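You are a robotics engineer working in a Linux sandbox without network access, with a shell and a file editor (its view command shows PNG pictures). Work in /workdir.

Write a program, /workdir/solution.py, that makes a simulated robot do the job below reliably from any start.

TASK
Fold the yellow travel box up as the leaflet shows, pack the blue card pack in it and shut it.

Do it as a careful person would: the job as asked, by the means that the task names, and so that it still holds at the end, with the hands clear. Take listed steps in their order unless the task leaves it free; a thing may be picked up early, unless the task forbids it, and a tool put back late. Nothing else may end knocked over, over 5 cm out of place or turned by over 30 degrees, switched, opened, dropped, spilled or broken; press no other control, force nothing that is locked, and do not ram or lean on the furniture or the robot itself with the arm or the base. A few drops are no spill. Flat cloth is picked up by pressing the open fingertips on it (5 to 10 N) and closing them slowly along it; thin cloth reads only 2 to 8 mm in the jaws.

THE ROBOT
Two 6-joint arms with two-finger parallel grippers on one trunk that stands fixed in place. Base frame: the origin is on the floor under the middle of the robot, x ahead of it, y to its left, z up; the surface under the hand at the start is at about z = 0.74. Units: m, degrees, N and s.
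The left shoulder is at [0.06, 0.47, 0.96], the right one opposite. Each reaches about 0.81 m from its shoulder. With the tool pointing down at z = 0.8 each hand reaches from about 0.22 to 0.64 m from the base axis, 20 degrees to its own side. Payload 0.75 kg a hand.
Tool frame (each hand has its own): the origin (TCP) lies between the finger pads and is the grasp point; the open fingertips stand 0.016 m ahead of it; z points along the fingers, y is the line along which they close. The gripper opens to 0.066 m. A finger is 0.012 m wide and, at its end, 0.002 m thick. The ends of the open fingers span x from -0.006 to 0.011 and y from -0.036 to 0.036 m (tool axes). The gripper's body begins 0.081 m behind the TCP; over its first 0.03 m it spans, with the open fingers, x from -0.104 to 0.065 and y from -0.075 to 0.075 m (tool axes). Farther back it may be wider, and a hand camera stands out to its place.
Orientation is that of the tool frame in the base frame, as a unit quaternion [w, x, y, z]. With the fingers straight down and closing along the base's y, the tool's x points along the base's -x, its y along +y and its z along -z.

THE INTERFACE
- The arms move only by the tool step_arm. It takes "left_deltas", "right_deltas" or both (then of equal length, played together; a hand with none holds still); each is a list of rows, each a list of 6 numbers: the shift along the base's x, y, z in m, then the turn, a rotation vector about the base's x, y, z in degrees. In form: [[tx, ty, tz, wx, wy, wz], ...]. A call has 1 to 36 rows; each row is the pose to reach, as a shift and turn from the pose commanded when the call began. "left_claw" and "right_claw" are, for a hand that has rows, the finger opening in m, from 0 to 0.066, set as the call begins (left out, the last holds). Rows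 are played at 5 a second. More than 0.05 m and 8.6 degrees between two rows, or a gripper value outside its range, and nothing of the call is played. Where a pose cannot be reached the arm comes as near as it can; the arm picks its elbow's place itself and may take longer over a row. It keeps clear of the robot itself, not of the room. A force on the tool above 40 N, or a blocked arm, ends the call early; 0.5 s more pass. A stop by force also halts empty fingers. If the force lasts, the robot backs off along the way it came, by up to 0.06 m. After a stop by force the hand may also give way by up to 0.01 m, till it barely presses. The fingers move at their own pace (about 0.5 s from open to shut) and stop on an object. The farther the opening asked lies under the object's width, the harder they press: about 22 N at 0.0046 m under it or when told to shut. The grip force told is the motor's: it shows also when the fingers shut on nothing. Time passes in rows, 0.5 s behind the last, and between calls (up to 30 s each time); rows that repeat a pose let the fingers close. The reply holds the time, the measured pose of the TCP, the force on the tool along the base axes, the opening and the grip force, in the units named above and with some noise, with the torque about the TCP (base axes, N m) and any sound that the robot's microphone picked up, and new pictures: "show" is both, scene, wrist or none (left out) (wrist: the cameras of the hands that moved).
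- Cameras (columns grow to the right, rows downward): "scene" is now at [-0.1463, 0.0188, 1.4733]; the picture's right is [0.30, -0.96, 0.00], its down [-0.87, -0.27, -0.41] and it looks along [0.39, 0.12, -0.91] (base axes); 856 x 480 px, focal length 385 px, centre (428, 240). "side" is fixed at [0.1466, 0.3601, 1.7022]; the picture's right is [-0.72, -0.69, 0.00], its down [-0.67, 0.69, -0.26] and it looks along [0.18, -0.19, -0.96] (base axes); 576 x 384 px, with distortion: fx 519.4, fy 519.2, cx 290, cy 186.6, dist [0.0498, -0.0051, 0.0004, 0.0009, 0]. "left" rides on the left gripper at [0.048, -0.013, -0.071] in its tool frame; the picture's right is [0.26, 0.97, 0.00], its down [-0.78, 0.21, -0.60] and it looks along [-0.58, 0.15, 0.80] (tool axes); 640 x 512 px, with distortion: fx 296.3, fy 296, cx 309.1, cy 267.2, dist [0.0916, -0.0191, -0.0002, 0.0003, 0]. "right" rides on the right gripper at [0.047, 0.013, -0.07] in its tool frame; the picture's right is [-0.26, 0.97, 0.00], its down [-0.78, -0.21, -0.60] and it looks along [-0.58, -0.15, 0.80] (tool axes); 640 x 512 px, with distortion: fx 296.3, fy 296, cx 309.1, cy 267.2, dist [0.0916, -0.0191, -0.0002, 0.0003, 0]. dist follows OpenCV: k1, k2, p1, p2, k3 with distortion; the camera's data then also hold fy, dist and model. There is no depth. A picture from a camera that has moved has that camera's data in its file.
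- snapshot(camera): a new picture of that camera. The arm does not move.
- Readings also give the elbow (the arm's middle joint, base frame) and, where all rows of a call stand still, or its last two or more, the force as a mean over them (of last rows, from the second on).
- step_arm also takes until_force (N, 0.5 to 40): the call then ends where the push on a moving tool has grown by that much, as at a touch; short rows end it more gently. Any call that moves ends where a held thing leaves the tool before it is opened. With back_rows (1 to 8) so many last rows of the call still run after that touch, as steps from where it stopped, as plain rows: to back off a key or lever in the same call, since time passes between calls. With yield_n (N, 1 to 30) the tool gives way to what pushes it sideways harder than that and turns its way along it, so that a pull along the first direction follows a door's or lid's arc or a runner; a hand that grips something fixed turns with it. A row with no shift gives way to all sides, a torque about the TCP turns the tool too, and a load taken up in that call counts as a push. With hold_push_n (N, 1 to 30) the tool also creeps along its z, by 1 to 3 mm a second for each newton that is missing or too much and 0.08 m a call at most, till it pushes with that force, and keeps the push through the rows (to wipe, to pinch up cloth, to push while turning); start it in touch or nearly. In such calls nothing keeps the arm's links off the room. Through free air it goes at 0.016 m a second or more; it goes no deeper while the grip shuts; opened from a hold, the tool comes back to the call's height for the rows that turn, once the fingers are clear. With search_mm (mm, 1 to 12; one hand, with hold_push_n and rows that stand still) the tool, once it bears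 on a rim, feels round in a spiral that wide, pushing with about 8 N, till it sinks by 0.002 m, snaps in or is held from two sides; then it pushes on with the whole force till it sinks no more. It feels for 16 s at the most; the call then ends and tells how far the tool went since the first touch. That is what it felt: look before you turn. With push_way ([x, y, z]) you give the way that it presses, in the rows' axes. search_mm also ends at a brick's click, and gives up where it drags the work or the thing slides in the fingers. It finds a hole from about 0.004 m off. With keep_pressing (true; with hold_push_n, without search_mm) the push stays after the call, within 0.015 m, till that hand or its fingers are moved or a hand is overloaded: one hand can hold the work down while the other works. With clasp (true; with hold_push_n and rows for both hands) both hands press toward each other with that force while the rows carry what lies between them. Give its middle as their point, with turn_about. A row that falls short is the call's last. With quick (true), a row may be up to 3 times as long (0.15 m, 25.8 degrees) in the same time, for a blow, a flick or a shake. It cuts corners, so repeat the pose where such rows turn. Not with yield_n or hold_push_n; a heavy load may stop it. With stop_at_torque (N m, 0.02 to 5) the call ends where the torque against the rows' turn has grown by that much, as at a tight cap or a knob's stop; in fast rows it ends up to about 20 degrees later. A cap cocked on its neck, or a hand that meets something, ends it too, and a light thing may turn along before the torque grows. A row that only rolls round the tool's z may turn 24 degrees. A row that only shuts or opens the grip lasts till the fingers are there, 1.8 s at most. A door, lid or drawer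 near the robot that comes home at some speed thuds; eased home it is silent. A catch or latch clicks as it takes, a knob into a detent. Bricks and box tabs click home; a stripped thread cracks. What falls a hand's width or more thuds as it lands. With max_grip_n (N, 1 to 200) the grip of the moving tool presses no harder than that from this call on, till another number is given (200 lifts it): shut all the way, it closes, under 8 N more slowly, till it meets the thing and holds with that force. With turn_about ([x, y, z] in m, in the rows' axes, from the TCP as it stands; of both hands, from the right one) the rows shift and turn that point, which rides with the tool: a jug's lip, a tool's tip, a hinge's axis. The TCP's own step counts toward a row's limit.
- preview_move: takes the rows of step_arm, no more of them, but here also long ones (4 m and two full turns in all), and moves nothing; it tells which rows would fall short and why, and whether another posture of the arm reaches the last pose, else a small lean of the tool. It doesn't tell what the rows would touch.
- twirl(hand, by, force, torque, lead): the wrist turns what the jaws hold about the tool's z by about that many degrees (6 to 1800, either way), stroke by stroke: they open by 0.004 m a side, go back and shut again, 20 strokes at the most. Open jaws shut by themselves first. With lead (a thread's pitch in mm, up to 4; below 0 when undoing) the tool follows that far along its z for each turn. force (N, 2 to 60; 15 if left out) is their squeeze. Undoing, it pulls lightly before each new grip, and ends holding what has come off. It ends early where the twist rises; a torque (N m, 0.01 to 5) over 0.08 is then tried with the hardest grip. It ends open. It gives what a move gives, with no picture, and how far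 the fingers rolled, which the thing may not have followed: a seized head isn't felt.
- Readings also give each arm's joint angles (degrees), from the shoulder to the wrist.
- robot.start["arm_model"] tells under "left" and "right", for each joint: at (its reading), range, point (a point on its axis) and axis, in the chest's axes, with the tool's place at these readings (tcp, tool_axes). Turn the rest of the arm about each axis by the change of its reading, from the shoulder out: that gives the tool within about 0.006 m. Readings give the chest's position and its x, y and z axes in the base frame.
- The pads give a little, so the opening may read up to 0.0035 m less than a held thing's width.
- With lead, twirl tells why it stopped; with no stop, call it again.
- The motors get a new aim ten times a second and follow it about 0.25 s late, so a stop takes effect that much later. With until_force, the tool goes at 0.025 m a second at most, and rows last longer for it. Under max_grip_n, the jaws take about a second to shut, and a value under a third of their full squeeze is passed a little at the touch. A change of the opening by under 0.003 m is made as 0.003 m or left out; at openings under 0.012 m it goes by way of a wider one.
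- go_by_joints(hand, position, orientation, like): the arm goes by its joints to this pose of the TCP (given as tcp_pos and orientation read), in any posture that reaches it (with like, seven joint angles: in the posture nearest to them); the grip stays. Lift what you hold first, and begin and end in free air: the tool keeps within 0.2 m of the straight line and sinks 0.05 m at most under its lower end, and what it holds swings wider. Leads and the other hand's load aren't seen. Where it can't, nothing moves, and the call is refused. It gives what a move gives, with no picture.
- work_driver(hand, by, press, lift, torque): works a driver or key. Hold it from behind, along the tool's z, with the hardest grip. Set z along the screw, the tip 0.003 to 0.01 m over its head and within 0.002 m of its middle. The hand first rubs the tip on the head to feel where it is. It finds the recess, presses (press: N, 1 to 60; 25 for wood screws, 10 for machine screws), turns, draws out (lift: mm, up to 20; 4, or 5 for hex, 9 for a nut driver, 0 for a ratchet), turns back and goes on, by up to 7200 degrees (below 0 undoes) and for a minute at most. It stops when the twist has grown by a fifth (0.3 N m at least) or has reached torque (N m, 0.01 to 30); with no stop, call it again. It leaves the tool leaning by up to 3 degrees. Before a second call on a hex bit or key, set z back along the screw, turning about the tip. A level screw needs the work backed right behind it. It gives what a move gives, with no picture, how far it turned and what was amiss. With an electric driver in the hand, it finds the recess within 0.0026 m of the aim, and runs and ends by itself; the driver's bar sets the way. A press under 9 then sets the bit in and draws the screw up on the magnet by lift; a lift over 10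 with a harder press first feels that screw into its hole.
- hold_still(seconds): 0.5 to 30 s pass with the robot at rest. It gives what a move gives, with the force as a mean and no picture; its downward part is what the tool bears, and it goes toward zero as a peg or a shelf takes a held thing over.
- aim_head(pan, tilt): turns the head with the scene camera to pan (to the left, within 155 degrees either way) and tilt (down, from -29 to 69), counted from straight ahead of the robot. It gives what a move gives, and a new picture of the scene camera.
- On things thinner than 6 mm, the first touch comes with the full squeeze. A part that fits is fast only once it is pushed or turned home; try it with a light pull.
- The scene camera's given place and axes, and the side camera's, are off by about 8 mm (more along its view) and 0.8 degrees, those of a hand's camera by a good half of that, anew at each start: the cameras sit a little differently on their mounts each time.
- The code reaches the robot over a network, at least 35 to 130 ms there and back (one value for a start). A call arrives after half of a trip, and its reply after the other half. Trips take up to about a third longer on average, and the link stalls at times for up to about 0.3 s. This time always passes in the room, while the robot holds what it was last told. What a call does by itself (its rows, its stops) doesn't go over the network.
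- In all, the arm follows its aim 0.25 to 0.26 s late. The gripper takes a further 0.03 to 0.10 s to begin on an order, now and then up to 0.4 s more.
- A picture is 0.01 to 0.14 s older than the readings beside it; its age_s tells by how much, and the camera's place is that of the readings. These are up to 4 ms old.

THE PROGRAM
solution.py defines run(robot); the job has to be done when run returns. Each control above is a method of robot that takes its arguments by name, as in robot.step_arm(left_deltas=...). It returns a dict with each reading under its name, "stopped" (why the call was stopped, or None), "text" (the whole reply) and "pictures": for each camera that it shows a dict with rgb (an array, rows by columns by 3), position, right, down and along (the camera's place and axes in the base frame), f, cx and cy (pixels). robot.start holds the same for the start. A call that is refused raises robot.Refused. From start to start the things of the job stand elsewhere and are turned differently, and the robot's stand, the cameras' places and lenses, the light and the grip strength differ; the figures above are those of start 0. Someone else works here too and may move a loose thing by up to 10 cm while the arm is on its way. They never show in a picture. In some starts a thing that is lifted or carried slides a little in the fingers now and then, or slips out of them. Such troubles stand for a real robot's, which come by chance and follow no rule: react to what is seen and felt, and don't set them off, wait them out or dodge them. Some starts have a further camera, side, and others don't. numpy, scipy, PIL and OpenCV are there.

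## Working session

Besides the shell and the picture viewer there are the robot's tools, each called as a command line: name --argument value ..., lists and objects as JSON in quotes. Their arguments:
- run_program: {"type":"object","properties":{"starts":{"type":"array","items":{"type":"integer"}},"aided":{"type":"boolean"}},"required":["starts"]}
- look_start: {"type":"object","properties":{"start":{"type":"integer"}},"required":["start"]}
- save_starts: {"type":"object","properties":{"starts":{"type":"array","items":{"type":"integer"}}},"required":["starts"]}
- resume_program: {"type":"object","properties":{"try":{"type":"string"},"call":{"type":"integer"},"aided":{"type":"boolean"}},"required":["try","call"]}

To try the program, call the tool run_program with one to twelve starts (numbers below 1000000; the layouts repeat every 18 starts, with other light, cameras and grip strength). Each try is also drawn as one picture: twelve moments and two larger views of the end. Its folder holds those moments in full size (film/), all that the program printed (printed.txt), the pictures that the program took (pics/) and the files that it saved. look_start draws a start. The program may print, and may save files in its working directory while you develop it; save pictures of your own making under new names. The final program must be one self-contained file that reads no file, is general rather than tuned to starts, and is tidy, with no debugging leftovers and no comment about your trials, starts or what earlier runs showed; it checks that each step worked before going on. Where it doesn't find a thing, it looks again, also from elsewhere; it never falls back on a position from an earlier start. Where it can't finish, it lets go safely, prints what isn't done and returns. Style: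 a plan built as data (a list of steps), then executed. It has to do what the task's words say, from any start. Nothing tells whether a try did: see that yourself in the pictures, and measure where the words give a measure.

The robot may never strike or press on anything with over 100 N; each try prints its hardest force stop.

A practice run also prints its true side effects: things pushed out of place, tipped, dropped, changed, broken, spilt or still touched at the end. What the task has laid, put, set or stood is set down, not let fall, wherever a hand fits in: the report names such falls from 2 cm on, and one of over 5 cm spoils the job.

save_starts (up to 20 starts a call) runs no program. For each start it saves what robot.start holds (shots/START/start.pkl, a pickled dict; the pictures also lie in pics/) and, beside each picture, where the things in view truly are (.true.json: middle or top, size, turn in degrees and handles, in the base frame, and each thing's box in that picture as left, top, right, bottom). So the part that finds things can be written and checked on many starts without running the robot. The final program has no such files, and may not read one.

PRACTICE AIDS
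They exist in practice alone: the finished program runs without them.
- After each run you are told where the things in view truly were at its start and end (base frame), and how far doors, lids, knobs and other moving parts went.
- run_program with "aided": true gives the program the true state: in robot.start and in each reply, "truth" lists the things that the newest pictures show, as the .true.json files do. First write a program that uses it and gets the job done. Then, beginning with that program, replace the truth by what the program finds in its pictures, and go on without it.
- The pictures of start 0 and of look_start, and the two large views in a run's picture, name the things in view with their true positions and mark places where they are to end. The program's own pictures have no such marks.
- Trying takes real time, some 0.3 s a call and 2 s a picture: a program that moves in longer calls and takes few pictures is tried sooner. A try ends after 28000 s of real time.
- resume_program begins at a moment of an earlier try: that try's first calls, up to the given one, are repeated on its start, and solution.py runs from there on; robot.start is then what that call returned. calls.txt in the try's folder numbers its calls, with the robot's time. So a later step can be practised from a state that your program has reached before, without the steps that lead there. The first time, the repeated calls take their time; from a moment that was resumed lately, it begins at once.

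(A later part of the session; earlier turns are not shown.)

```bash
cd /workdir; cat src/45_bench.py; cat src/60_plan.py
```

```text
# ---------------------------------------------------------------- working at the table

HOLDING = 16


@dataclass
class Holds:
    """Places (mm) at which the box may be held down, the best first, and how far apart the fingers stand."""
    us: tuple
    vs: tuple
    span: float = 0

    def on(self, side):
        return replace(self, vs=tuple(side * v for v in self.vs))


def parking(hand):
    return Pose([0.3, 0.36 * SIDE[hand], 0.96], attitude(-30 * SIDE[hand]))


def pressing_attitudes(hand):
    """Ways to stand a hand on its fingertips, each with a cost."""
    side = SIDE[hand]
    leans = [(0, 0)] + list(product((15, 24, 34, 45), (55, 90, 110, 135, 160)))
    return [(lean * 0.08 * MM + abs(heading + 45) * 0.01 * MM, attitude(heading * side, lean, toward * side))
            for (lean, toward), heading in product(leans, range(-180, 180, 30))]


class Bench(Rig):
    """The robot with what it knows of the things on the table."""

    def __init__(self, robot):
        super().__init__(robot)
        self.pack, self.packed, self.leaflet = None, False, np.zeros((0, 3))
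        self.holder, self.held, self.attempt = None, None, 0

    def body(self, hand):
        return arm_cloud(self.arms[hand].kinematics, self.joints(hand), self.arms[hand].width)

    def crowds(self, hand, cloud, margin=AMPLE):
        return cKDTree(self.body(hand)).query(cloud, distance_upper_bound=margin)[0].min() < margin

    def meets(self, goal):
        return all(least <= self.belief.angle(crease)[0] <= most for crease, (least, most) in goal.items())

    def surroundings(self):
        heights = np.arange(0, 0.25, SPACING)[:, None, None]
        leaflet = (self.leaflet + heights * [0.15, 0, 1]).reshape(-1, 3)
        return np.vstack([ROBOT_PLATE, leaflet] + ([self.pack(surface(PACK))] if self.pack and not self.packed else []))

    def box(self, changes=None, but=()):
        """The box's cloud, with some creases at other angles (degrees) than now."""
        angles = self.belief.angles() | {name: angle * DEG for name, angle in (changes or {}).items()}
        cloud = box_cloud(self.belief.frame(), angles, but)
        return np.vstack([cloud, self.belief.frame()(surface(PACK))]) if self.packed else cloud

    def track(self, hand, poses):
        """The joint angles along some poses, and the least ease on the way: none with the wrist near the robot."""
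        kinematics = self.arms[hand].kinematics
        q, miss = kinematics.posture(poses[0])
        route = [q]
        for pose in poses[1:]:
            q, more = kinematics.solve(pose, q)
            route, miss = route + [q], max(miss, more)
        cramped = cdist([pose(-0.155 * Z) for pose in poses], ROBOT_PLATE).min() < 0.06
        return route, -1 if cramped or miss > 0.5 * MM else min(map(kinematics.ease, route))

    def choose(self, hand, ways, width, room, least=6 * MM, tips=False, ample=AMPLE):
        """Of ways (cost, poses, result), the result of the one that is best in reach and in the clear.
        Each pose may have its own room."""
        best, choice, least = -np.inf, None, least * 0.6 ** self.attempt
        rooms = room if isinstance(room, list) else repeat(room)
        for cost, poses, result in sorted(ways, key=lambda way: way[0]):
            if ample - cost <= best:
                break
            clear = min(ample, *(each.clearance(pose(gripper_cloud(round(width, 2), tips)))
                                 for each, pose in zip(rooms, poses)))
            if clear < least or clear - cost <= best:
                continue
            route, ease = self.track(hand, poses)
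            if ease < 0:
                continue
            clear = min(ample, *(each.clearance(arm_cloud(self.arms[hand].kinematics, q, width, tips))
                                 for each, q in zip(rooms, route)))
            score = clear - cost - 0.6 * MM * max(0, 15 - ease / DEG)
            if clear >= least and score > best:
                best, choice = score, result
                self.chosen = (clear, cost, ease / DEG)  #DEV
        if choice is None:
            raise NoRoom(f"the {hand} hand has no room to work")
        return choice

    def grip(self, hand, width, pause=3, **options):
        """Opens or shuts the fingers where the hand is."""
        self.move({hand: [(self.aim(hand), self.arms[hand].push)]}, grip={hand: width}, pause=pause, **options)

    def travel(self, hand, pose, width=None, **options):
        """Takes a free hand to a pose by a clear way, its fingers opened no wider than they must be."""
        arm = self.arms[hand]
        width = arm.width if width is None else width
        narrow = min(width, arm.width)
        room = Room(self.surroundings(), self.box(), self.body(other(hand)))
        start, (goal, miss) = self.joints(hand), arm.kinematics.posture(pose)
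        if miss > 2 * MM:
            raise Failed(f"the {hand} hand cannot reach {pose.p.round(3)}")
        if self.crowds(other(hand), arm_cloud(arm.kinematics, goal, width), 5 * MM):
            raise Failed(f"the {other(hand)} hand is in the way")
        ends = [(arm.kinematics.pose(q).p, room.clearance(arm_cloud(arm.kinematics, q, narrow)) - 2 * MM)
                for q in (start, goal)]

        def spare(q):
            """The room at some joint angles beyond what is wanted there: less of it near the way's ends."""
            place = arm.kinematics.pose(q).p
            wanted = min(18 * MM, *(clear + 0.15 * np.linalg.norm(place - end) for end, clear in ends))
            return room.clearance(arm_cloud(arm.kinematics, q, narrow)) / max(wanted, 1 * MM)

        def exits(q):
            here = arm.kinematics.pose(q)
            ways = [[], [drawn_back(here, 0.05)], [raised(here, 0.06)], [raised(here, 0.13)]]
            ways += [[first, Pose(first.p + [-0.02, 0.1 * SIDE[hand], 0.03], first.R)] for first in ways[1] + ways[2]]
            ways += [way + [parking(hand)] for way in ways[:4]]
            ways += [[drawn_back(here, 0.03), Pose(drawn_back(here, 0.07).p + [-0.03, 0.03 * SIDE[hand], 0], here.R)]]
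            tracks = [[q] + [arm.kinematics.posture(stop)[0] for stop in way] for way in ways]
            return [track for track in tracks if np.abs(np.diff(track[:2], axis=0)).sum() < 3 or len(track) == 2]

        def length(stops):
            return (np.abs(np.diff(stops, axis=0)) * [3, 3, 3, 1, 1, 1]).max(1).sum() + 0.05 * len(stops)

        @lru_cache
        def leg(a, b):
            steps = np.linspace(a, b, 2 + int(length([a, b]) / (5 * DEG)))
            return steps, min(map(spare, steps))

        best = (-np.inf, None)
        for stops in sorted((a + b[::-1] for a, b in product(exits(start), exits(goal))), key=length):
            legs = [leg(tuple(a), tuple(b)) for a, b in zip(stops, stops[1:])]
            clear = min(clear for _, clear in legs)
            if clear > best[0]:
                best = (clear, np.vstack([steps for steps, _ in legs]))
            if clear >= 1:
                break
        if best[0] < 0.5 * 0.6 ** self.attempt:
            raise Failed(f"the {hand} hand has no clear way")
        if width < arm.width - 3 * MM:
            self.grip(hand, width, 1)
        more = arm.adrift or width > narrow + 3 * MM
        self.swing(hand, best[1], **({} if more else options))
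        if arm.adrift:
            self.jump(hand, arm.command, like=self.reply[hand + "_joint angles"])
        if more:
            self.move({hand: [pose]}, grip={hand: width}, pause=2, **options)

    def sweep(self, hand, poses, width):
        """The clouds of an arm that goes through these poses."""
        return [arm_cloud(self.arms[hand].kinematics, q, width) for q in self.track(hand, poses)[0]]

    def on_box(self, pose, force=(0, 0, 0)):
        """A stop given in the box's frame."""
        frame = self.belief.frame()
        return frame @ pose, frame.R @ force

    def picture(self, camera):
        fresh = camera in self.reply.get("pictures", {})
        return self.view(camera, self.reply if fresh else None)

    def fit_box(self, view, slid=2 * MM):
        """Fits the box to a picture, allowing for ever larger slides. Tells whether it fits."""
        belief = self.belief
        before, best = (belief.x, belief.P), None
        for spread, crept in ((slid, 1.2 * DEG), (slid + 4 * MM, 3 * DEG), (slid + 12 * MM, 6 * DEG)):
            belief.x, belief.P = before[0].copy(), before[1].copy()
            belief.doubt(spread, crept)
            agree = belief.fit(view, belief.box_edges)
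            if best is None or agree.sum() > 1.15 * best[0].sum() + 5:
                best = (agree, belief.x, belief.P)
            if best[0].sum() > 0.8 * len(best[0]):
                break
        fits = best[0].sum() >= 0.45 * len(best[0]) - 5
        belief.x, belief.P = best[1:] if fits else before
        self.seen = (best[0].sum(), best[0].sum() / max(1, len(best[0])))  #DEV
        return fits

    def look(self, camera, slid=2 * MM):
        if not any(self.fit_box(self.picture(each), slid) for each in (camera, "scene")):
            raise Failed("the box is not where it was")

    def viewpoints(self, hand, crease):
        """Cameras that show a crease's panel: as they stand, and then the hand's from above and from the side."""
        yield hand
        yield "scene"
        for leans, towards in (((10, 25), (90, 135, 180)), ((50, 40), (90, 65, 115))):
            middle, ways = self.belief.poses()[crease](PANELS[crease].middle()), []
            choices = product(enumerate(leans), enumerate(towards), range(-180, 180, 45), (0.08, 0.12))
            for (k, lean), (j, toward), heading, away in choices:
                pose = drawn_back(hand_at(middle, attitude(heading, lean, toward * SIDE[hand])), away)
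                ways.append(((k + j + 50 * away) * MM + 0.01 * abs(self.aim(hand).gap(pose)[1]), [pose], pose))
            try:
                room = Room(self.surroundings(), self.box(), arm=[self.body(other(hand))])
                self.travel(hand, self.choose(hand, ways, WIDE_OPEN, room, 15 * MM, True), WIDE_OPEN, show="wrist")
            except Failed:
                continue
            yield hand

    def measure(self, hand, crease, expected):
        """Finds a crease's angle afresh, from more pictures until they leave no doubt."""
        belief, degrees = self.belief, np.arange(-46 if crease == "lid" else -2, 130, 2.0)
        support, fits = -np.minimum(((degrees - expected) / 12) ** 2, 3), False
        belief.expect(crease, expected, 6)
        for camera in self.viewpoints(hand, crease):
            view, before = self.picture(camera), (belief.x.copy(), belief.P.copy())
            fitted = self.fit_box(view)
            support += belief.support(view, crease, degrees)
            peak = degrees[support.argmax()]
            if abs(peak - belief.angle(crease)[0]) > 4:
                belief.x, belief.P = before
                belief.expect(crease, peak, 3)
                fitted = self.fit_box(view)
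            fits |= fitted
            self.lead = (camera, peak, support.max() - support[np.abs(degrees - peak) > 10].max())  #DEV
            if fitted and support.max() > support[np.abs(degrees - peak) > 10].max() + 8:
                break
        if not fits:
            raise Failed("the box is not where it was")

    def scenes(self):
        """Pictures of the table from the head, turned in several ways."""
        for pan, tilt in ((5, 55), (25, 50), (-20, 50)):
            self.take(self.robot.aim_head(pan=pan, tilt=tilt))
            yield self.picture("scene")

    def locate_box(self, headings):
        """Finds the box anywhere on the table, and the leaflet beyond it. Returns the picture that shows them."""
        for view in self.scenes():
            for tried in (headings, np.arange(-6, 7, 2)):
                score, *place = find_box(self.belief, view, self.belief.heading() + tried)
                if score > 0.25:
                    self.belief.place(*place, 10 * MM, 2 * DEG)
            if score > 0.25 and self.fit_box(view):
                return view
        raise Failed("the box is not to be seen")

    def locate_pack(self, camera):
        """Finds the pack with a camera or, failing that, from the head. Tells whether it lay where expected."""
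        def views():
            yield self.picture(camera)
            for hand in HANDS:
                self.park(hand)
            yield from self.scenes()

        for k, view in enumerate(views()):
            score, pose = find_pack(self.belief, view)
            if score > 0.7:
                before, self.pack = self.pack, pose
                return k == 0 and before is not None and before.gap(pose)[0] < 0.03
        raise Failed("the pack is not to be seen")

    def withdraw(self):
        """Gets both hands off the box, whatever they were doing, and parks them."""
        self.holder = None
        for hand, arm in self.arms.items():
            box = np.vstack([self.box(), self.belief.frame()(PANEL_CLOUDS["floor"])])
            if self.crowds(hand, box, 0.03) or self.aim(hand).p[2] < TABLE_Z + 0.05:
                self.move({hand: [self.tool(hand)]}, grip={hand: max(arm.width, 0.014)}, pause=2, max_grip_n=200)
                for way_out in (drawn_back, raised):
                    with suppress(Failed):
                        self.move({hand: [way_out(self.aim(hand), 0.06)]}, speed=0.05)
                        break
        for hand in HANDS:
            try:
                self.park(hand)
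            except Failed:
                with suppress(Failed):
                    self.move({hand: [raised(self.aim(hand), 0.08)]})
                self.jump(hand, parking(hand))

    def let_go(self):
        """Lifts the hand that holds the box down."""
        hand, self.holder = self.holder, None
        if hand:
            here = self.aim(hand)
            self.move({hand: [raised(here, 2 * MM), drawn_back(raised(here, 12 * MM), 15 * MM)]}, speed=0.06)

    def park(self, hand):
        if self.holder == hand:
            self.let_go()
        if self.aim(hand).gap(parking(hand))[0] > 0.03:
            self.travel(hand, parking(hand))

    def holding(self, hand, spot):
        return self.holder == hand and np.allclose(spot.p, self.held.p) and np.allclose(spot.R, self.held.R)

    def pick_hold(self, hand, holds, arm, *clouds):
        """The best of some ways to press the box down that is clear of the other arm and of some clouds."""
        frame, ways = self.belief.frame(), []
        for (u, v), (cost, R) in product(product(holds.us, holds.vs), pressing_attitudes(hand)):
            if not holds.span or abs(R[2, 1]) < 0.01:
                spot = hand_at(np.array([u, v, 1]) * MM, R)
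                cost += (0.1 * abs(u - holds.us[0]) + 0.2 * abs(v - holds.vs[0]) - 5 * self.holding(hand, spot)) * MM
                ways.append((cost, [frame @ drawn_back(spot, back * MM) for back in (0, 20, 75)], spot))
        return self.choose(hand, ways, holds.span, Room(self.surroundings(), self.box(), *clouds, arm=arm),
                           ample=12 * MM)

    def touch_down(self, poses, force):
        """Lowers hands until they press on what lies near their poses. Returns how much higher each found it."""
        rise = dict.fromkeys(poses, 0.0)
        self.move({hand: [raised(pose, 6 * MM)] for hand, pose in poses.items()}, speed=0.06)
        for _ in range(5):
            self.move({hand: [(raised(pose, rise[hand]), -force * Z)] for hand, pose in poses.items()}, speed=0.03)
            misses = {hand: (self.tool(hand)(TIP_Z * Z) - self.aim(hand)(TIP_Z * Z))[2] for hand in poses}
            rise = {hand: rise[hand] + misses[hand] for hand in poses}
            if min(misses.values()) > -0.8 * MM:
                break
        return rise

    def press_down(self, hand, spot):
        self.move({hand: [self.on_box(drawn_back(spot, 8 * MM)), self.on_box(spot, -7 * Z)]}, speed=0.04)
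        self.move({hand: [(self.tool(hand), -HOLDING * Z)]})
        self.holder, self.held = hand, spot

    def hold(self, hand, holds, *obstacles):
        """Has a hand hold the box down, clear of the other arm's sweep and of some clouds."""
        spot = self.pick_hold(hand, holds, *obstacles)
        if self.holding(hand, spot):
            return
        self.let_go()
        poses = [self.belief.frame() @ each for each in (spot, drawn_back(spot, 20 * MM))]
        if self.crowds(other(hand), np.vstack(self.sweep(hand, poses, holds.span))):
            self.park(other(hand))
        self.travel(hand, poses[1], holds.span, show="wrist")
        self.look(hand)
        self.press_down(hand, spot)


# ---------------------------------------------------------------- the plan

@dataclass
class Step:
    """An action with its arguments, done with the box near a spot. It is repeated until its goal is met: either ranges
    for some creases' angles, or a test. Before a repeat, the steps that it `needs` are seen to again. An `optional`
    step may fall short."""
    name: str
    action: str
    arguments: tuple = ()
    goal: object = None
    spot: object = None
    tries: int = 4
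    optional: bool = False
    needs: tuple = ()

    def met(self, folder):
        return self.goal(folder) if callable(self.goal) else self.goal is not None and folder.meets(self.goal)


def move_box(name, spot):
    return Step(name, "drag_box", (spot,), lambda folder: folder.lies_at(spot))


def side_wall(hand, lid):
    flap = side_flap(hand)
    uprights = (
        Step("set the front wall upright", "sweep_round", ("left", FRONT_NUDGE), {"front": (86, 100)}, WALL_SPOT,
             tries=2, optional=True),
        Step("lean the lid back", "twist", (other(hand), lid_back(lid)),
             {"lid": (-45, 6 - 0.55 * lid), "back": (86, 96)}, WALL_SPOT, tries=3, optional=True))
    roll = Step(f"fold the {hand} inner wall over the ears", "roll_wall", (hand, flap.holds),
                {hand + " outer": (82, 98), hand + " top": (70, 110)}, needs=uprights)
    return [
        *uprights,
        Step(f"raise the {hand} outer wall", "scoop", (hand, flap, 70), {hand + " outer": (22, 100)}, WALL_SPOT,
             tries=6),
        roll,
        Step(f"click the {hand} wall's tabs home", "seat_wall", (hand,), Folder.tabs_clicked, optional=True,
             needs=(roll,)),
    ]


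PLAN = [
    Step("find the blank, the pack and the leaflet", "survey"),
    Step("slide the pack out of the way", "clear_pack", (), Folder.pack_is_clear),
    move_box("square the blank up", NEAR_SPOT),
    Step("match the hands to their cameras", "calibrate"),
    Step("tip a wing up as a handle", "scoop", ("left", WING, 42), {"left wing": (16, 90)}, NEAR_SPOT, tries=6),
    Step("raise the back wall", "raise_flap", ("left", BACK, (97, 85, 72), 20), {"back": (28, 100)}, NEAR_SPOT),
    move_box("slide the box out", BACK_SPOT),
    Step("raise the back wall clear of the leaflet", "sweep_round", ("left", BACK_HALF),
         lambda folder: folder.limit(BACK_SPOT) > 0.39 or folder.meets({"back": (60, 100)}), BACK_SPOT),
    move_box("slide the box farther out", FRONT_SPOT),
    Step("crease the front wall", "tip_and_raise", ("left", FRONT, 153, 20), {"front": (82, 100)}, FRONT_SPOT, tries=6),
    Step("crease the back wall", "sweep_round", ("left", BACK_OVER), {"back": (80, 100)}, BACK_SPOT),
    *[Step(f"fold the {hand} {wall} ear in", "sweep_round", (hand, ear(hand, wall)), {f"{hand} {wall} ear": (74, 110)},
           WALL_SPOT)
      for hand in HANDS for wall in ("front", "back")],
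    *side_wall("right", 24),
    *side_wall("left", 45),
    move_box("draw the box nearer", CLOSE_SPOT),
    Step("put the pack in the box", "load_pack", (), Folder.pack_is_in, CLOSE_SPOT, tries=6),
    Step("crease the tuck flap", "twist", ("right", TUCK), {"tuck": (35, 75)}, CLOSE_SPOT),
    *[Step(f"bend the {hand} wing in", "twist", (hand, wing(hand)), {hand + " wing": (30, 110)}, CLOSE_SPOT)
      for hand in ("right", "left")],
    *[Step(f"crease the {hand} wing", "squeeze_wing", (hand, FLOOR_FRONT), {hand + " wing": (78, 110)}, CLOSE_SPOT)
      for hand in HANDS],
    Step("lower the lid with the wings inside", "twist", ("right", LID_DOWN), {"lid": (20, 100)}, CLOSE_SPOT),
    Step("tuck the flap in and shut the lid", "tuck_in", ("right",), {"lid": (70, 100)}, CLOSE_SPOT),
    Step("press the lid home", "press_lid", ("right",), tries=3),
]


def achieve(folder, step):
    """Does one step. After a mishap it backs off, finds the things again and tries once more."""
    mishap = False
    for attempt in range(step.tries):
        try:
            if mishap:
                folder.recover(step.goal if isinstance(step.goal, dict) else ())
            mishap = False
            if step.met(folder):
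                return
            for earlier in step.needs if attempt else ():
                achieve(folder, earlier)
            folder.attempt = attempt
            if step.spot is not None and not folder.lies_at(step.spot, 1.7):
                with suppress(NoRoom):
                    folder.drag_box(step.spot)
            getattr(folder, step.action)(*step.arguments)
            if step.goal is None or step.met(folder):
                return
        except (Failed, ValueError, folder.robot.Refused) as trouble:
            print(f"Trying to {step.name}: {trouble}.")
            mishap = True
    if not step.optional:
        raise Failed(f"the robot could not {step.name}")
    print(f"Going on, though the robot could not quite {step.name}.")
    if mishap:
        folder.recover(())


def run(robot):
    folder, left = Folder(robot), list(PLAN)
    try:
        while left:
            achieve(folder, left[0])
            del left[0]
    except Exception as trouble:
        print(f"Stopped, as {trouble}. Not done: {'; '.join(step.name for step in left)}.")
    try:
        folder.withdraw()
    except (Failed, robot.Refused) as trouble:
        print(f"The hands could not be parked: {trouble}.")
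```

```bash
cd /workdir; cat src/35_things.py src/38_room.py; cat src/40_motion.py; cat dev/go.sh
```

```text
PACK = block((-37, 37), (-27, 27), (0, 24))
FLAT, ON_EDGE = Pose(), Pose([0, 12 * MM, 27 * MM], turn(90 * DEG * X))


def blue_patches(view):
    """The pixels of the largest blue patches, by ever stricter measures of blue."""
    for least in (0.03, 0.16, 0.3):
        blue = cv2.morphologyEx(np.uint8((view.blue > least) & (view.bright > 25)), cv2.MORPH_OPEN, np.ones((3, 3)))
        _, labels, stats, _ = cv2.connectedComponentsWithStats(blue)
        for k in 1 + np.argsort(-stats[1:, cv2.CC_STAT_AREA])[:8]:
            if np.percentile(view.blue[labels == k], 90) > 0.2:
                yield np.argwhere(labels == k)[:, ::-1]


def find_pack(belief, view, stance=FLAT):
    """How well the pack's shape fits on the table (up to 1), and the pose of its underside there."""
    camera = belief.camera(view)[0]
    best = (0, None)
    for patch in blue_patches(view):
        middle = patch.mean(0)
        ray = view.rays(camera, middle)
        place = camera.p + ray * (TABLE_Z + 0.02 - camera.p[2]) / min(ray[2], -0.1)
        size = 0.07 * view.focal[0] / np.linalg.norm(place - camera.p)
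        if not 0.15 < len(patch) / size ** 2 < 2 or not 0.1 < place[0] < 0.8 or abs(place[1]) > 0.6:
            continue
        zoom = 60 / size
        pixels = middle + np.stack(np.meshgrid(*[np.arange(-80, 80) / zoom] * 2), -1)
        tone = sample(view.blue, pixels)
        ground = max(np.median(tone), np.percentile(sample(view.blue, patch), 75) - 0.7)
        evidence = np.clip((tone - ground - 0.2) / 0.1, -1, 1)
        _, labels = cv2.connectedComponents(np.uint8(evidence > 0))
        cells = np.argwhere(labels == 1 + np.bincount(labels.ravel(), minlength=2)[1:].argmax())
        if len(cells) < 500:
            continue
        cv2.fillConvexPoly(evidence, cv2.convexHull(np.int32(cells[:, ::-1])), 1)
        evidence *= belief.in_sight(view, pixels)
        outside = np.maximum(evidence, 0).sum()

        def misfit(x):
            corners = view.project(camera, Pose([*x[:2], TABLE_Z], turn(x[2] * 20 * Z))(stance(PACK)))
            outline = cv2.convexHull(np.int32(16 * (corners - pixels[0, 0]) * zoom))
            shape = cv2.fillConvexPoly(np.zeros((160, 160), np.uint8), outline, 255, cv2.LINE_AA, 4)
            return -(shape * evidence).sum() / 255 / max(outside, 0.7 * shape.sum() / 255)

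        for yaw in np.arange(-60, 91, 30) * DEG:
            first = np.array([*place[:2], yaw / 20])
            fit = minimize(misfit, first, method="Nelder-Mead", options={
                "initial_simplex": first + np.vstack([np.zeros(3), 6 * MM * np.eye(3)]), "xatol": 1e-4})
            if -fit.fun > best[0]:
                best = (-fit.fun, Pose([*fit.x[:2], TABLE_Z], turn(np.arctan(np.tan(fit.x[2] * 20)) * Z)) @ stance)
    return best


def find_held_pack(belief, view, expected):
    """The same for the pack between the fingers, in which it may have slid down or along."""
    camera = belief.camera(view)[0]
    seen = belief.in_sight(view, np.moveaxis(np.mgrid[0:view.rgb.shape[0]:4, 0:view.rgb.shape[1]:4][::-1], 0, -1))

    def filled(pixels):
        outline = cv2.convexHull(np.int32(np.round(pixels / 4)))
        return seen & (cv2.fillConvexPoly(np.zeros(seen.shape, np.uint8), outline, 1) > 0)

    patches, best = [filled(patch) for patch in blue_patches(view)], (0, expected)
    for along, down in product(range(-12, 13, 3), range(-3, 25, 3)):
        pose = expected @ Pose([along * MM, 0, -down * MM])
        whole, top = (filled(view.project(camera, pose(corners))) for corners in (PACK, PACK[1::2]))
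        for patch in patches:
            score = 1 - ((top & ~patch) | (patch & ~whole)).sum() / max(1, top.sum())
            if score > best[0]:
                best = (score, pose)
    return best


def find_leaflet(belief, view):
    """Points along the foot of the white leaflet that stands beyond the blank."""
    pixels, grid, seen = table_map(view, belief.camera(view)[0], TABLE_Z, 4 * MM)
    blue, bright, yellow = (sample(image, pixels) for image in (view.blue, view.bright, view.yellow))
    table = seen & (yellow < 0.3) & (np.linalg.norm(grid - belief.frame()([0.1, 0, 0]), axis=-1) < 0.2)
    tone, light = np.median(blue[table]), np.median(bright[table])
    white = seen & (np.abs(blue - tone - 0.25) < 0.14) & (bright > 0.85 * light)
    white &= grid[..., 0] > belief.frame().p[0] + 0.15
    _, labels = cv2.connectedComponents(cv2.morphologyEx(np.uint8(white), cv2.MORPH_OPEN, np.ones((2, 2))))
    white &= (np.bincount(labels.ravel()) > 150)[labels] & (labels > 0)
    columns = np.flatnonzero(white.any(0))
    return grid[white.argmax(0)[columns], columns]


# ---------------------------------------------------------------- keeping clear
# Bodies are clouds of points on their surfaces.

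SPACING = 9 * MM
AMPLE = 25 * MM


def surface(corners, spacing=SPACING):
    """Points all over a convex body."""
    points = []
    for a, b, c in corners[ConvexHull(corners).simplices]:
        count = int(np.linalg.norm([b - a, c - a, c - b], axis=1).max() / (0.7 * spacing)) + 1
        i, j = np.triu_indices(count + 1)
        points.append(a + (np.outer(j - i, b - a) + np.outer(i, c - a)) / count)
    points = np.vstack(points)
    return np.vstack([corners, points[np.unique(np.round(points / spacing), axis=0, return_index=True)[1]]])


@lru_cache
def gripper_cloud(width, tips=True):
    cloud = np.vstack([surface(part) for part in gripper_parts(width)])
    return cloud if tips else cloud[cloud[:, 2] < -25 * MM]


def arm_cloud(kinematics, q, width, tips=True):
    """The hand and the forearm."""
    tool, axes, points = kinematics.forward(q)
    along = unit(points[4] - points[3])
    ring = np.array([turn(k * 30 * DEG * along) @ axes[4] for k in range(12)]) * 36 * MM
    forearm = points[4] + np.arange(-0.25, 0.04, 0.014)[:, None, None] * along + ring
    return np.vstack([tool(gripper_cloud(round(width, 2), tips)), forearm.reshape(-1, 3)])


PANEL_CLOUDS = {name: surface(np.vstack([np.c_[panel.outline, np.full(len(panel.outline), height)]
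                                         for height in (-CARD / 2, CARD / 2)]), 5 * MM)
                for name, panel in PANELS.items()}
CLOSED_FINGERS = np.vstack([surface(part, 3 * MM) for part in gripper_parts(0)[0:4:2]])
ROBOT_PLATE = surface(block((130, 182), (-450, 450), (802, 840)))


def box_cloud(frame, angles, but=()):
    """Those parts of the box that stand off the table."""
    cloud = np.vstack([pose(PANEL_CLOUDS[name]) for name, pose in fold(frame, angles).items() if name not in but])
    return cloud[cloud[:, 2] > frame.p[2] + 8 * MM]


class Room:
    """Things to keep clear of, the table included. The other arm gets a wider berth."""

    def __init__(self, *clouds, arm=()):
        self.trees = [(cKDTree(np.vstack(each)), berth) for each, berth in ((clouds, 0), (arm, 7 * MM)) if len(each)]

    def clearance(self, cloud):
        return min(AMPLE, cloud[:, 2].min() - TABLE_Z + 5 * MM,
                   *(tree.query(cloud, distance_upper_bound=AMPLE + berth)[0].min() - berth
                     for tree, berth in self.trees))


# ---------------------------------------------------------------- moving

POINT_DOWN = np.diag([-1.0, 1, -1])


class Arm:
    """Keeps one arm's commanded joints, and leads them by their friction and sag."""
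    FRICTION = np.array([0.3, 0.18, 0.25, 0.17, 0.15, 0.3]) * DEG
    FRICTION_PER_NM = np.array([0, 0.08, 0.06, 0, 0, 0]) * DEG
    SAG_PER_NM = np.array([0, 0.176, 0.155, 0.75, 0.5, 0]) * DEG
    GIVE_PER_NM = np.array([0.72, 0.22, 0.26, 1.1, 1.1, 0]) * DEG

    def __init__(self, start, hand):
        self.hand, self.kinematics = hand, Kinematics(start, hand)
        self.read(start)
        self.rest()
        self.halted()

    def read(self, reply):
        w, *xyz = reply[self.hand + "_orientation"]
        pose = Pose(reply[self.hand + "_tcp_pos"], Rotation.from_quat([*xyz, w]).as_matrix())
        rough = np.array(reply[self.hand + "_joint angles"])[Kinematics.JOINTS] * DEG
        self.joints = self.kinematics.solve(pose, rough)[0]
        self.width = reply[self.hand + "_grip_width"]
        self.force = np.array(reply[self.hand + "_contact_force"])

    def rest(self):
        """Takes the measured joints as the aim."""
        self.aim, self.lead, self.strain, self.push = self.joints, np.zeros(6), np.zeros(6), np.zeros(3)

    def halted(self):
        """The robot has stopped the arm and holds it where it is, so its commanded pose is known only roughly."""
        self.command = self.kinematics.pose(self.joints - self.SAG_PER_NM * self.kinematics.gravity(self.joints))
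        self.adrift = True

    def lacking(self):
        """The further push that would take the fingertips to where they were sent."""
        tool, axes, points = self.kinematics.forward(self.aim)
        levers = np.cross(axes, tool(TIP_Z * Z) - points)
        miss = tool(TIP_Z * Z) - self.kinematics.pose(self.joints)(TIP_Z * Z)
        return np.linalg.solve(levers.T @ (levers * self.GIVE_PER_NM[:, None]), miss)

    def commands(self, path):
        """The poses to command so that the joints pass through the given angles, pushing with the given forces."""
        poses = []
        for q, push in path:
            tool, axes, points = self.kinematics.forward(q)
            torque, weight = np.cross(axes, tool(TIP_Z * Z) - points) @ push, self.kinematics.gravity(q)
            strain = self.GIVE_PER_NM * torque
            self.lead = np.clip(self.lead + (q + strain - self.aim - self.strain) / (0.15 * DEG), -1, 1)
            self.aim, self.strain, self.push = q, strain, push
            friction = self.FRICTION + self.FRICTION_PER_NM * np.abs(weight - torque)
            poses.append(self.kinematics.pose(q + strain - self.SAG_PER_NM * weight + friction * self.lead))
        return poses


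def row_marks(spans):
    """For legs that take so many seconds: each row's leg, and how far along it the row lies."""
    times = np.r_[0, np.cumsum(np.maximum(spans, 1e-3))]
    marks = np.interp(np.linspace(0, times[-1], int(np.ceil(5 * times[-1])) + 1)[1:], times, range(len(times)))
    legs = np.minimum(marks.astype(int), len(spans) - 1)
    return list(zip(legs, marks - legs))


class Rig:
    """The robot, moved in true places of the base frame."""

    def __init__(self, robot):
        self.robot, self.carrying, self.clicks = robot, False, 0
        self.arms = {hand: Arm(robot.start, hand) for hand in HANDS}
        self.belief = Belief({hand: arm.kinematics for hand, arm in self.arms.items()})

    def take(self, reply):
        for arm in self.arms.values():
            arm.read(reply)
        self.reply = reply
        self.clicks += str(reply.get("heard")).count("click")

    def tool(self, hand):
        """Where the hand is."""
        return self.belief.tool(hand, self.arms[hand].joints)

    def aim(self, hand):
        """Where the hand was last sent."""
        return self.belief.tool(hand, self.arms[hand].aim)

    def view(self, camera, reply=None):
        reply = reply or self.robot.snapshot(camera=camera)
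        return View(camera, reply["pictures"][camera], {hand: arm.joints for hand, arm in self.arms.items()},
                    {hand: arm.width for hand, arm in self.arms.items()})

    def jump(self, hand, pose, **options):
        """Goes by the joints to a pose as read, after which the commanded pose is known exactly."""
        arm = self.arms[hand]
        *xyz, w = Rotation.from_matrix(pose.R).as_quat()
        self.take(self.robot.go_by_joints(hand=hand, position=pose.p.tolist(),
                                          orientation=[float(v) for v in (w, *xyz)], **options))
        arm.rest()
        arm.command, arm.adrift = pose, False

    def joints(self, hand):
        """The true angles that the joints were last sent to."""
        return self.arms[hand].aim + self.belief.x[Belief.OFFSETS[hand]]

    def move(self, paths, speed=0.1, spin=30, **options):
        """Takes each hand, in step, through its list of poses, each with the force to push there if any."""
        count = max(len(path) for path in paths.values())
        legs, pushes = {}, {}
        for hand, path in paths.items():
            stops = [(self.aim(hand), self.arms[hand].push), *path, *[path[-1]] * (count - len(path))]
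            legs[hand] = [stop[0] if isinstance(stop, tuple) else stop for stop in stops]
            pushes[hand] = np.array([stop[1] if isinstance(stop, tuple) else np.zeros(3) for stop in stops], float)
        spans = [[max(*(legs[hand][k].gap(legs[hand][k + 1]) / np.array([speed, spin * DEG])),
                      np.linalg.norm(pushes[hand][k + 1] - pushes[hand][k]) / 12) for k in range(count)]
                 for hand in paths]
        rows = {hand: [] for hand in paths}
        for hand, leg in legs.items():
            q = self.joints(hand)
            for k, share in row_marks(np.max(spans, 0)):
                q, miss = self.arms[hand].kinematics.solve(leg[k].toward(leg[k + 1], share), q)
                if miss > 4 * MM:
                    raise Failed(f"the {hand} hand cannot reach {leg[k + 1].p.round(3)}")
                rows[hand].append((q, pushes[hand][k] + share * (pushes[hand][k + 1] - pushes[hand][k])))
        self.follow(rows, **options)

    def swing(self, hand, route, **options):
        """Takes a free hand through closely spaced joint angles."""
        poses = [self.arms[hand].kinematics.pose(q) for q in route]
        spans = [max(*(a.gap(b) / np.array([0.18, 36 * DEG])), np.abs(step).max() / (45 * DEG))
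                 for a, b, step in zip(poses, poses[1:], np.diff(route, axis=0))]
        rows = [(route[k] + share * (route[k + 1] - route[k]), np.zeros(3)) for k, share in row_marks(spans)]
        self.follow({hand: rows}, **options)

    def follow(self, rows, grip=None, pause=0, **options):
        """Plays rows of joint angles and pushes. Where only a flap has slipped from the fingers, it goes on."""
        commands = {}
        for hand, path in rows.items():
            path = [(q - self.belief.x[Belief.OFFSETS[hand]], push) for q, push in path + path[-1:] * pause]
            commands[hand] = self.arms[hand].commands(path)
        options |= {hand + "_claw": float(width) for hand, width in (grip or {}).items()}
        while any(commands.values()):
            commands = in_short_rows({hand: [self.arms[hand].command] + poses for hand, poses in commands.items()})
            left, before = len(next(iter(commands.values()))), {hand: arm.command for hand, arm in self.arms.items()}
            call = {name: value for name, value in options.items() if name != "show" or left <= 36}
            for hand, poses in commands.items():
                call[hand + "_deltas"] = [[*(pose.p - before[hand].p).tolist(),
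                                           *(rotvec(pose.R @ before[hand].R.T) / DEG).tolist()]
                                          for pose in poses[:36]]
                self.arms[hand].command = poses[:36][-1]
            self.take(self.robot.step_arm(**call))
            trouble = self.reply["stopped"] or next((key for key in self.reply if "out of reach" in key), None)
            done = 36
            if trouble:
                for arm in self.arms.values():
                    arm.halted()
                if self.carrying or "left the tool" not in trouble:
                    self.give_up_moving()
                    raise Failed(f"a move was cut short: {trouble}")
                done = max(0, int(re.search(r"\d+", trouble).group()) - 2)
                commands = {hand: commands.get(hand, [before[hand]] * left) for hand in HANDS}
            commands = {hand: poses[done:] for hand, poses in commands.items()}

    def give_up_moving(self):
        for arm in self.arms.values():
            arm.rest()


def in_short_rows(commands):
    """Each hand's poses after its first, with more put between those that lie too far apart for one row."""
    steps = np.array([[a.gap(b) for a, b in zip(poses, poses[1:])] for poses in commands.values()])
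    parts = (steps / [0.048, 8.3 * DEG]).max(axis=(0, 2)).astype(int) + 1
    return {hand: [a.toward(b, (k + 1) / count) for a, b, count in zip(poses, poses[1:], parts) for k in range(count)]
            for hand, poses in commands.items()}


def hand_at(point, R, finger=0, width=0):
    """The tool's pose that puts a fingertip (finger +1 or -1; 0: between both) at a point."""
    return Pose(np.asarray(point) - R @ [TIP_X, finger * width / 2, TIP_Z], R)


def pointing(along, closing):
    """The tool's axes for fingers that point one way and close along another."""
    along = unit(along)
    across = unit(np.cross(closing, along))
    return np.array([across, np.cross(along, across), along]).T


def attitude(heading, lean=0, toward=0):
    """Fingers down, turned by `heading`; then the wrist leans by `lean` toward the bearing `toward` (degrees)."""
    axis = np.array([-np.sin(toward * DEG), np.cos(toward * DEG), 0])
    return turn(lean * DEG * axis) @ turn(heading * DEG * Z) @ POINT_DOWN


def raised(pose, height):
    return Pose(pose.p + height * Z, pose.R)


def drawn_back(pose, length):
    return Pose(pose.p - length * pose.R[:, 2], pose.R)


def other(hand):
    return HANDS[1 - HANDS.index(hand)]
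#!/bin/bash
# go.sh [checkpoint|-] [stop step|None] [trace steps]
cd /workdir
F="None"; [ -n "$1" ] && [ "$1" != "-" ] && F="'$1'"
{ echo "INJECT=dict(${INJ});FINE=${FINE:-0};FROM=$F;STOP=${2:-None};TRACE=[${3}]"; cat dev/full.py; } > dev/_go.py
python3 dev/build.py dev/_go.py
[ "$F" != "None" ] && python3 -c "import pickle;d=pickle.load(open('runs/$1','rb'));print('resume at call',d['n'])"
exit 0
```

```bash
cd /workdir; sed -n 1,70p src/20_box.py; cat dev/full.py; ls runs | tail -20; cat runs/110*/printed.txt | tail -40
```

```text
# ---------------------------------------------------------------- the box
# Its frame: origin in the middle of the floor, u toward the lid, v to the left, w up. Outlines are in mm.

CARD = 1.6 * MM


@dataclass
class Panel:
    parent: str
    pivot: np.ndarray
    axis: np.ndarray
    outline: np.ndarray

    def middle(self):
        return np.array([*self.outline.mean(0), 0])


def make_panels():
    def mirrored(half):
        return half + [(u, -v) for u, v in half[::-1]]

    def panel(parent, pivot, axis, outline):
        return Panel(parent, np.array([*pivot, 0]) * MM, axis, np.array(outline, float) * MM)

    ear = [(57.5, 88.4), (57.5, 135.5), (61, 139), (86.5, 139), (100, 114), (101.5, 88.4)]
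    inner = [(53.3, 142.6), (50.6, 188), (41, 188), (39.5, 190), (20.5, 190), (19, 188)]
    panels = {
        "floor": panel(None, (0, 0), Z, mirrored([(-56, 90.6), (56, 90.6)])),
        "front": panel("floor", (-56, 0), Y, mirrored(
            [(-92, 1.5), (-93.5, 5.5), (-97.5, 9.5), (-103, 11), (-103, 88.4), (-56, 88.4)])),
        "back": panel("floor", (56, 0), -Y, mirrored([(56, 88.4), (103, 88.4), (103, 82.8)])),
        "lid": panel("back", (103, 0), -Y, mirrored([(103, 82.8), (212.7, 82.8), (212.7, 77)])),
        "tuck": panel("lid", (212.7, 0), -Y, mirrored([(212.7, 77), (235, 77), (245, 74), (252, 67), (254.7, 57)])),
    }
    for hand, sign in SIDE.items():
        for name, parent, hinge, outline in [
            ("front ear", "front", 88.4, [(-u, v) for u, v in ear]),
            ("back ear", "back", 88.4, ear),
            ("outer", "floor", 90.6, [(-55.8, 90.6), (-55.8, 137.8), (55.8, 137.8), (55.8, 90.6)]),
            ("top", hand + " outer", 137.8, [(-53.5, 137.8), (-53.5, 142.6), (53.5, 142.6), (53.5, 137.8)]),
            ("inner", hand + " top", 142.6, inner + [(-u, v) for u, v in inner[::-1]]),
            ("wing", "lid", 82.8, [(104.5, 82.8), (107, 92), (115.5, 102), (130, 112.5), (155, 120.5),
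                                   (196.5, 120.5), (209.5, 82.8)]),
        ]:
            panels[f"{hand} {name}"] = panel(parent, (0, sign * hinge), sign * X, [(u, sign * v) for u, v in outline])
    return panels


PANELS = make_panels()
NAMES = list(PANELS)
CREASES = NAMES[1:]
SLOTS = [np.array([(a * 18, b * 83), (a * 42, b * 83), (a * 42, b * 87), (a * 18, b * 87)]) * MM
         for a in (1, -1) for b in (1, -1)]


def carried_by(name):
    """The creases that move a panel."""
    return [] if name == "floor" else [name] + carried_by(PANELS[name].parent)


@lru_cache
def moved_by(crease):
    """The panels that a crease moves."""
    return [name for name in CREASES if crease in carried_by(name)]


def fold(frame, angles):
    """Each panel's pose, for the box's frame and its creases' angles."""
import sys
def inject(g,kind,dx,dy,dyaw=0):
    global PACK_SPOT
    b=g.belief
    if kind=='box':
        old=b.frame();yaw=b.heading()*DEG;Dev.frame_at=lambda s,spot:Pose(old.p+[dx,dy,0],turn(dyaw*DEG*Z)@old.R)
        with suppress(Failed): g.drag_box(None)
        del Dev.frame_at;g.withdraw();b.place(*old.p[:2],yaw,2*MM,1*DEG)
    else:
        old,spot=g.pack,PACK_SPOT;PACK_SPOT=old.p[:2]+[dx,dy];g.let_go();g.park('left');g.clear_pack();g.withdraw();g.pack,PACK_SPOT=old,spot
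    g.robot.snapshot(camera='scene');print('INJECTED',kind,g.errors(),g.robot.truth.get('blue card pack',{}).get('centre'))
def run(robot):
    SLIPS.extend(INJECT.get("slips",[]))
    g=begin(robot,FROM);dry=getattr(robot,'dry',0)==1
    if not FROM and not dry: sys.stdout=open('log.txt','w',buffering=1)
    first=int(re.search(r'ck_(\d+)',FROM).group(1)) if FROM else 0
    if FROM and int(FROM[:3])<=76 and first>10: first+=-1+(first>20)+(first>25)
    if FROM and int(FROM[:3])<=95: first-=(first>20)+(first>26)
    try:
        for k,step in list(enumerate(PLAN))[first:STOP]:
            if k in INJECT and not dry: inject(g,*INJECT[k])
            g.ck('%02d'%k);n=g.robot.n;g.trace=k in TRACE
            if dry and g.verbose: print('#',k,step.name)
            if k in TRACE: step.tries=1
            try: achieve(g,step)
            finally:
                if not dry and g.robot.n>n: print(f'#{k} c{n} {step.name[:24]} x{g.attempt+1}:',g.errors())
        g.ck('%02d'%(k+1));g.trace=False
        if STOP is None: g.withdraw()
    except Failed as e: print('GAVE UP',e);print('GAVE UP',e,file=sys.__stdout__)
    if not dry: g.robot.snapshot(camera='scene');print('END',ang(g))
103_start216
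103_start217
103_start219
103_start220
103_start221
103_start222
103_start224
103_start225
103_start227
103_start229
104_start308
104_start313
104_start316
104_start318
105_start308
106_start308
107_start308
108_start217
109_start217
110_start217
[0] SLIP r: tip [-19. -80.  64.] f [-1. -1.  1.] w0  box 357 21 0 t0 back=89 front=89 lfe=90 li=92 lo=90 lt=88 lw=16 lid=-23 ri=92 ro=89 rt=88
   pack (array([ -6., -76.,  28.]), 144.0, 90)
   recovered: pack [  64. -310.   -1.] true (array([ -4., -73.,  28.]), 144.0, 90) box 357 21 0 lid=-23 li=92 lw=16 ri=92
the pack is not to be seen
Traceback (most recent call last):
  File "solution.py", line 2433, in run
    g.find_pack_below('right',attitude(0,8,180));F=g.belief.frame().inverse();print('pack',(F(g.pack.p)*1e3).round(),find_pack(g.belief,g.picture('right'))[0]);g.note('end','right');g.note('end','scene')
    ~~~~~~~~~~~~~~~~~^^^^^^^^^^^^^^^^^^^^^^^^^^^
  File "solution.py", line 1508, in find_pack_below
    if self.locate_pack(hand):
       ~~~~~~~~~~~~~~~~^^^^^^
  File "solution.py", line 2326, in locate_pack
    r=super().locate_pack(cam);t=s.robot.truth.get('blue card pack')
  File "solution.py", line 1263, in locate_pack
    raise Failed("the pack is not to be seen")
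<run_path>.Failed: the pack is not to be seen
```

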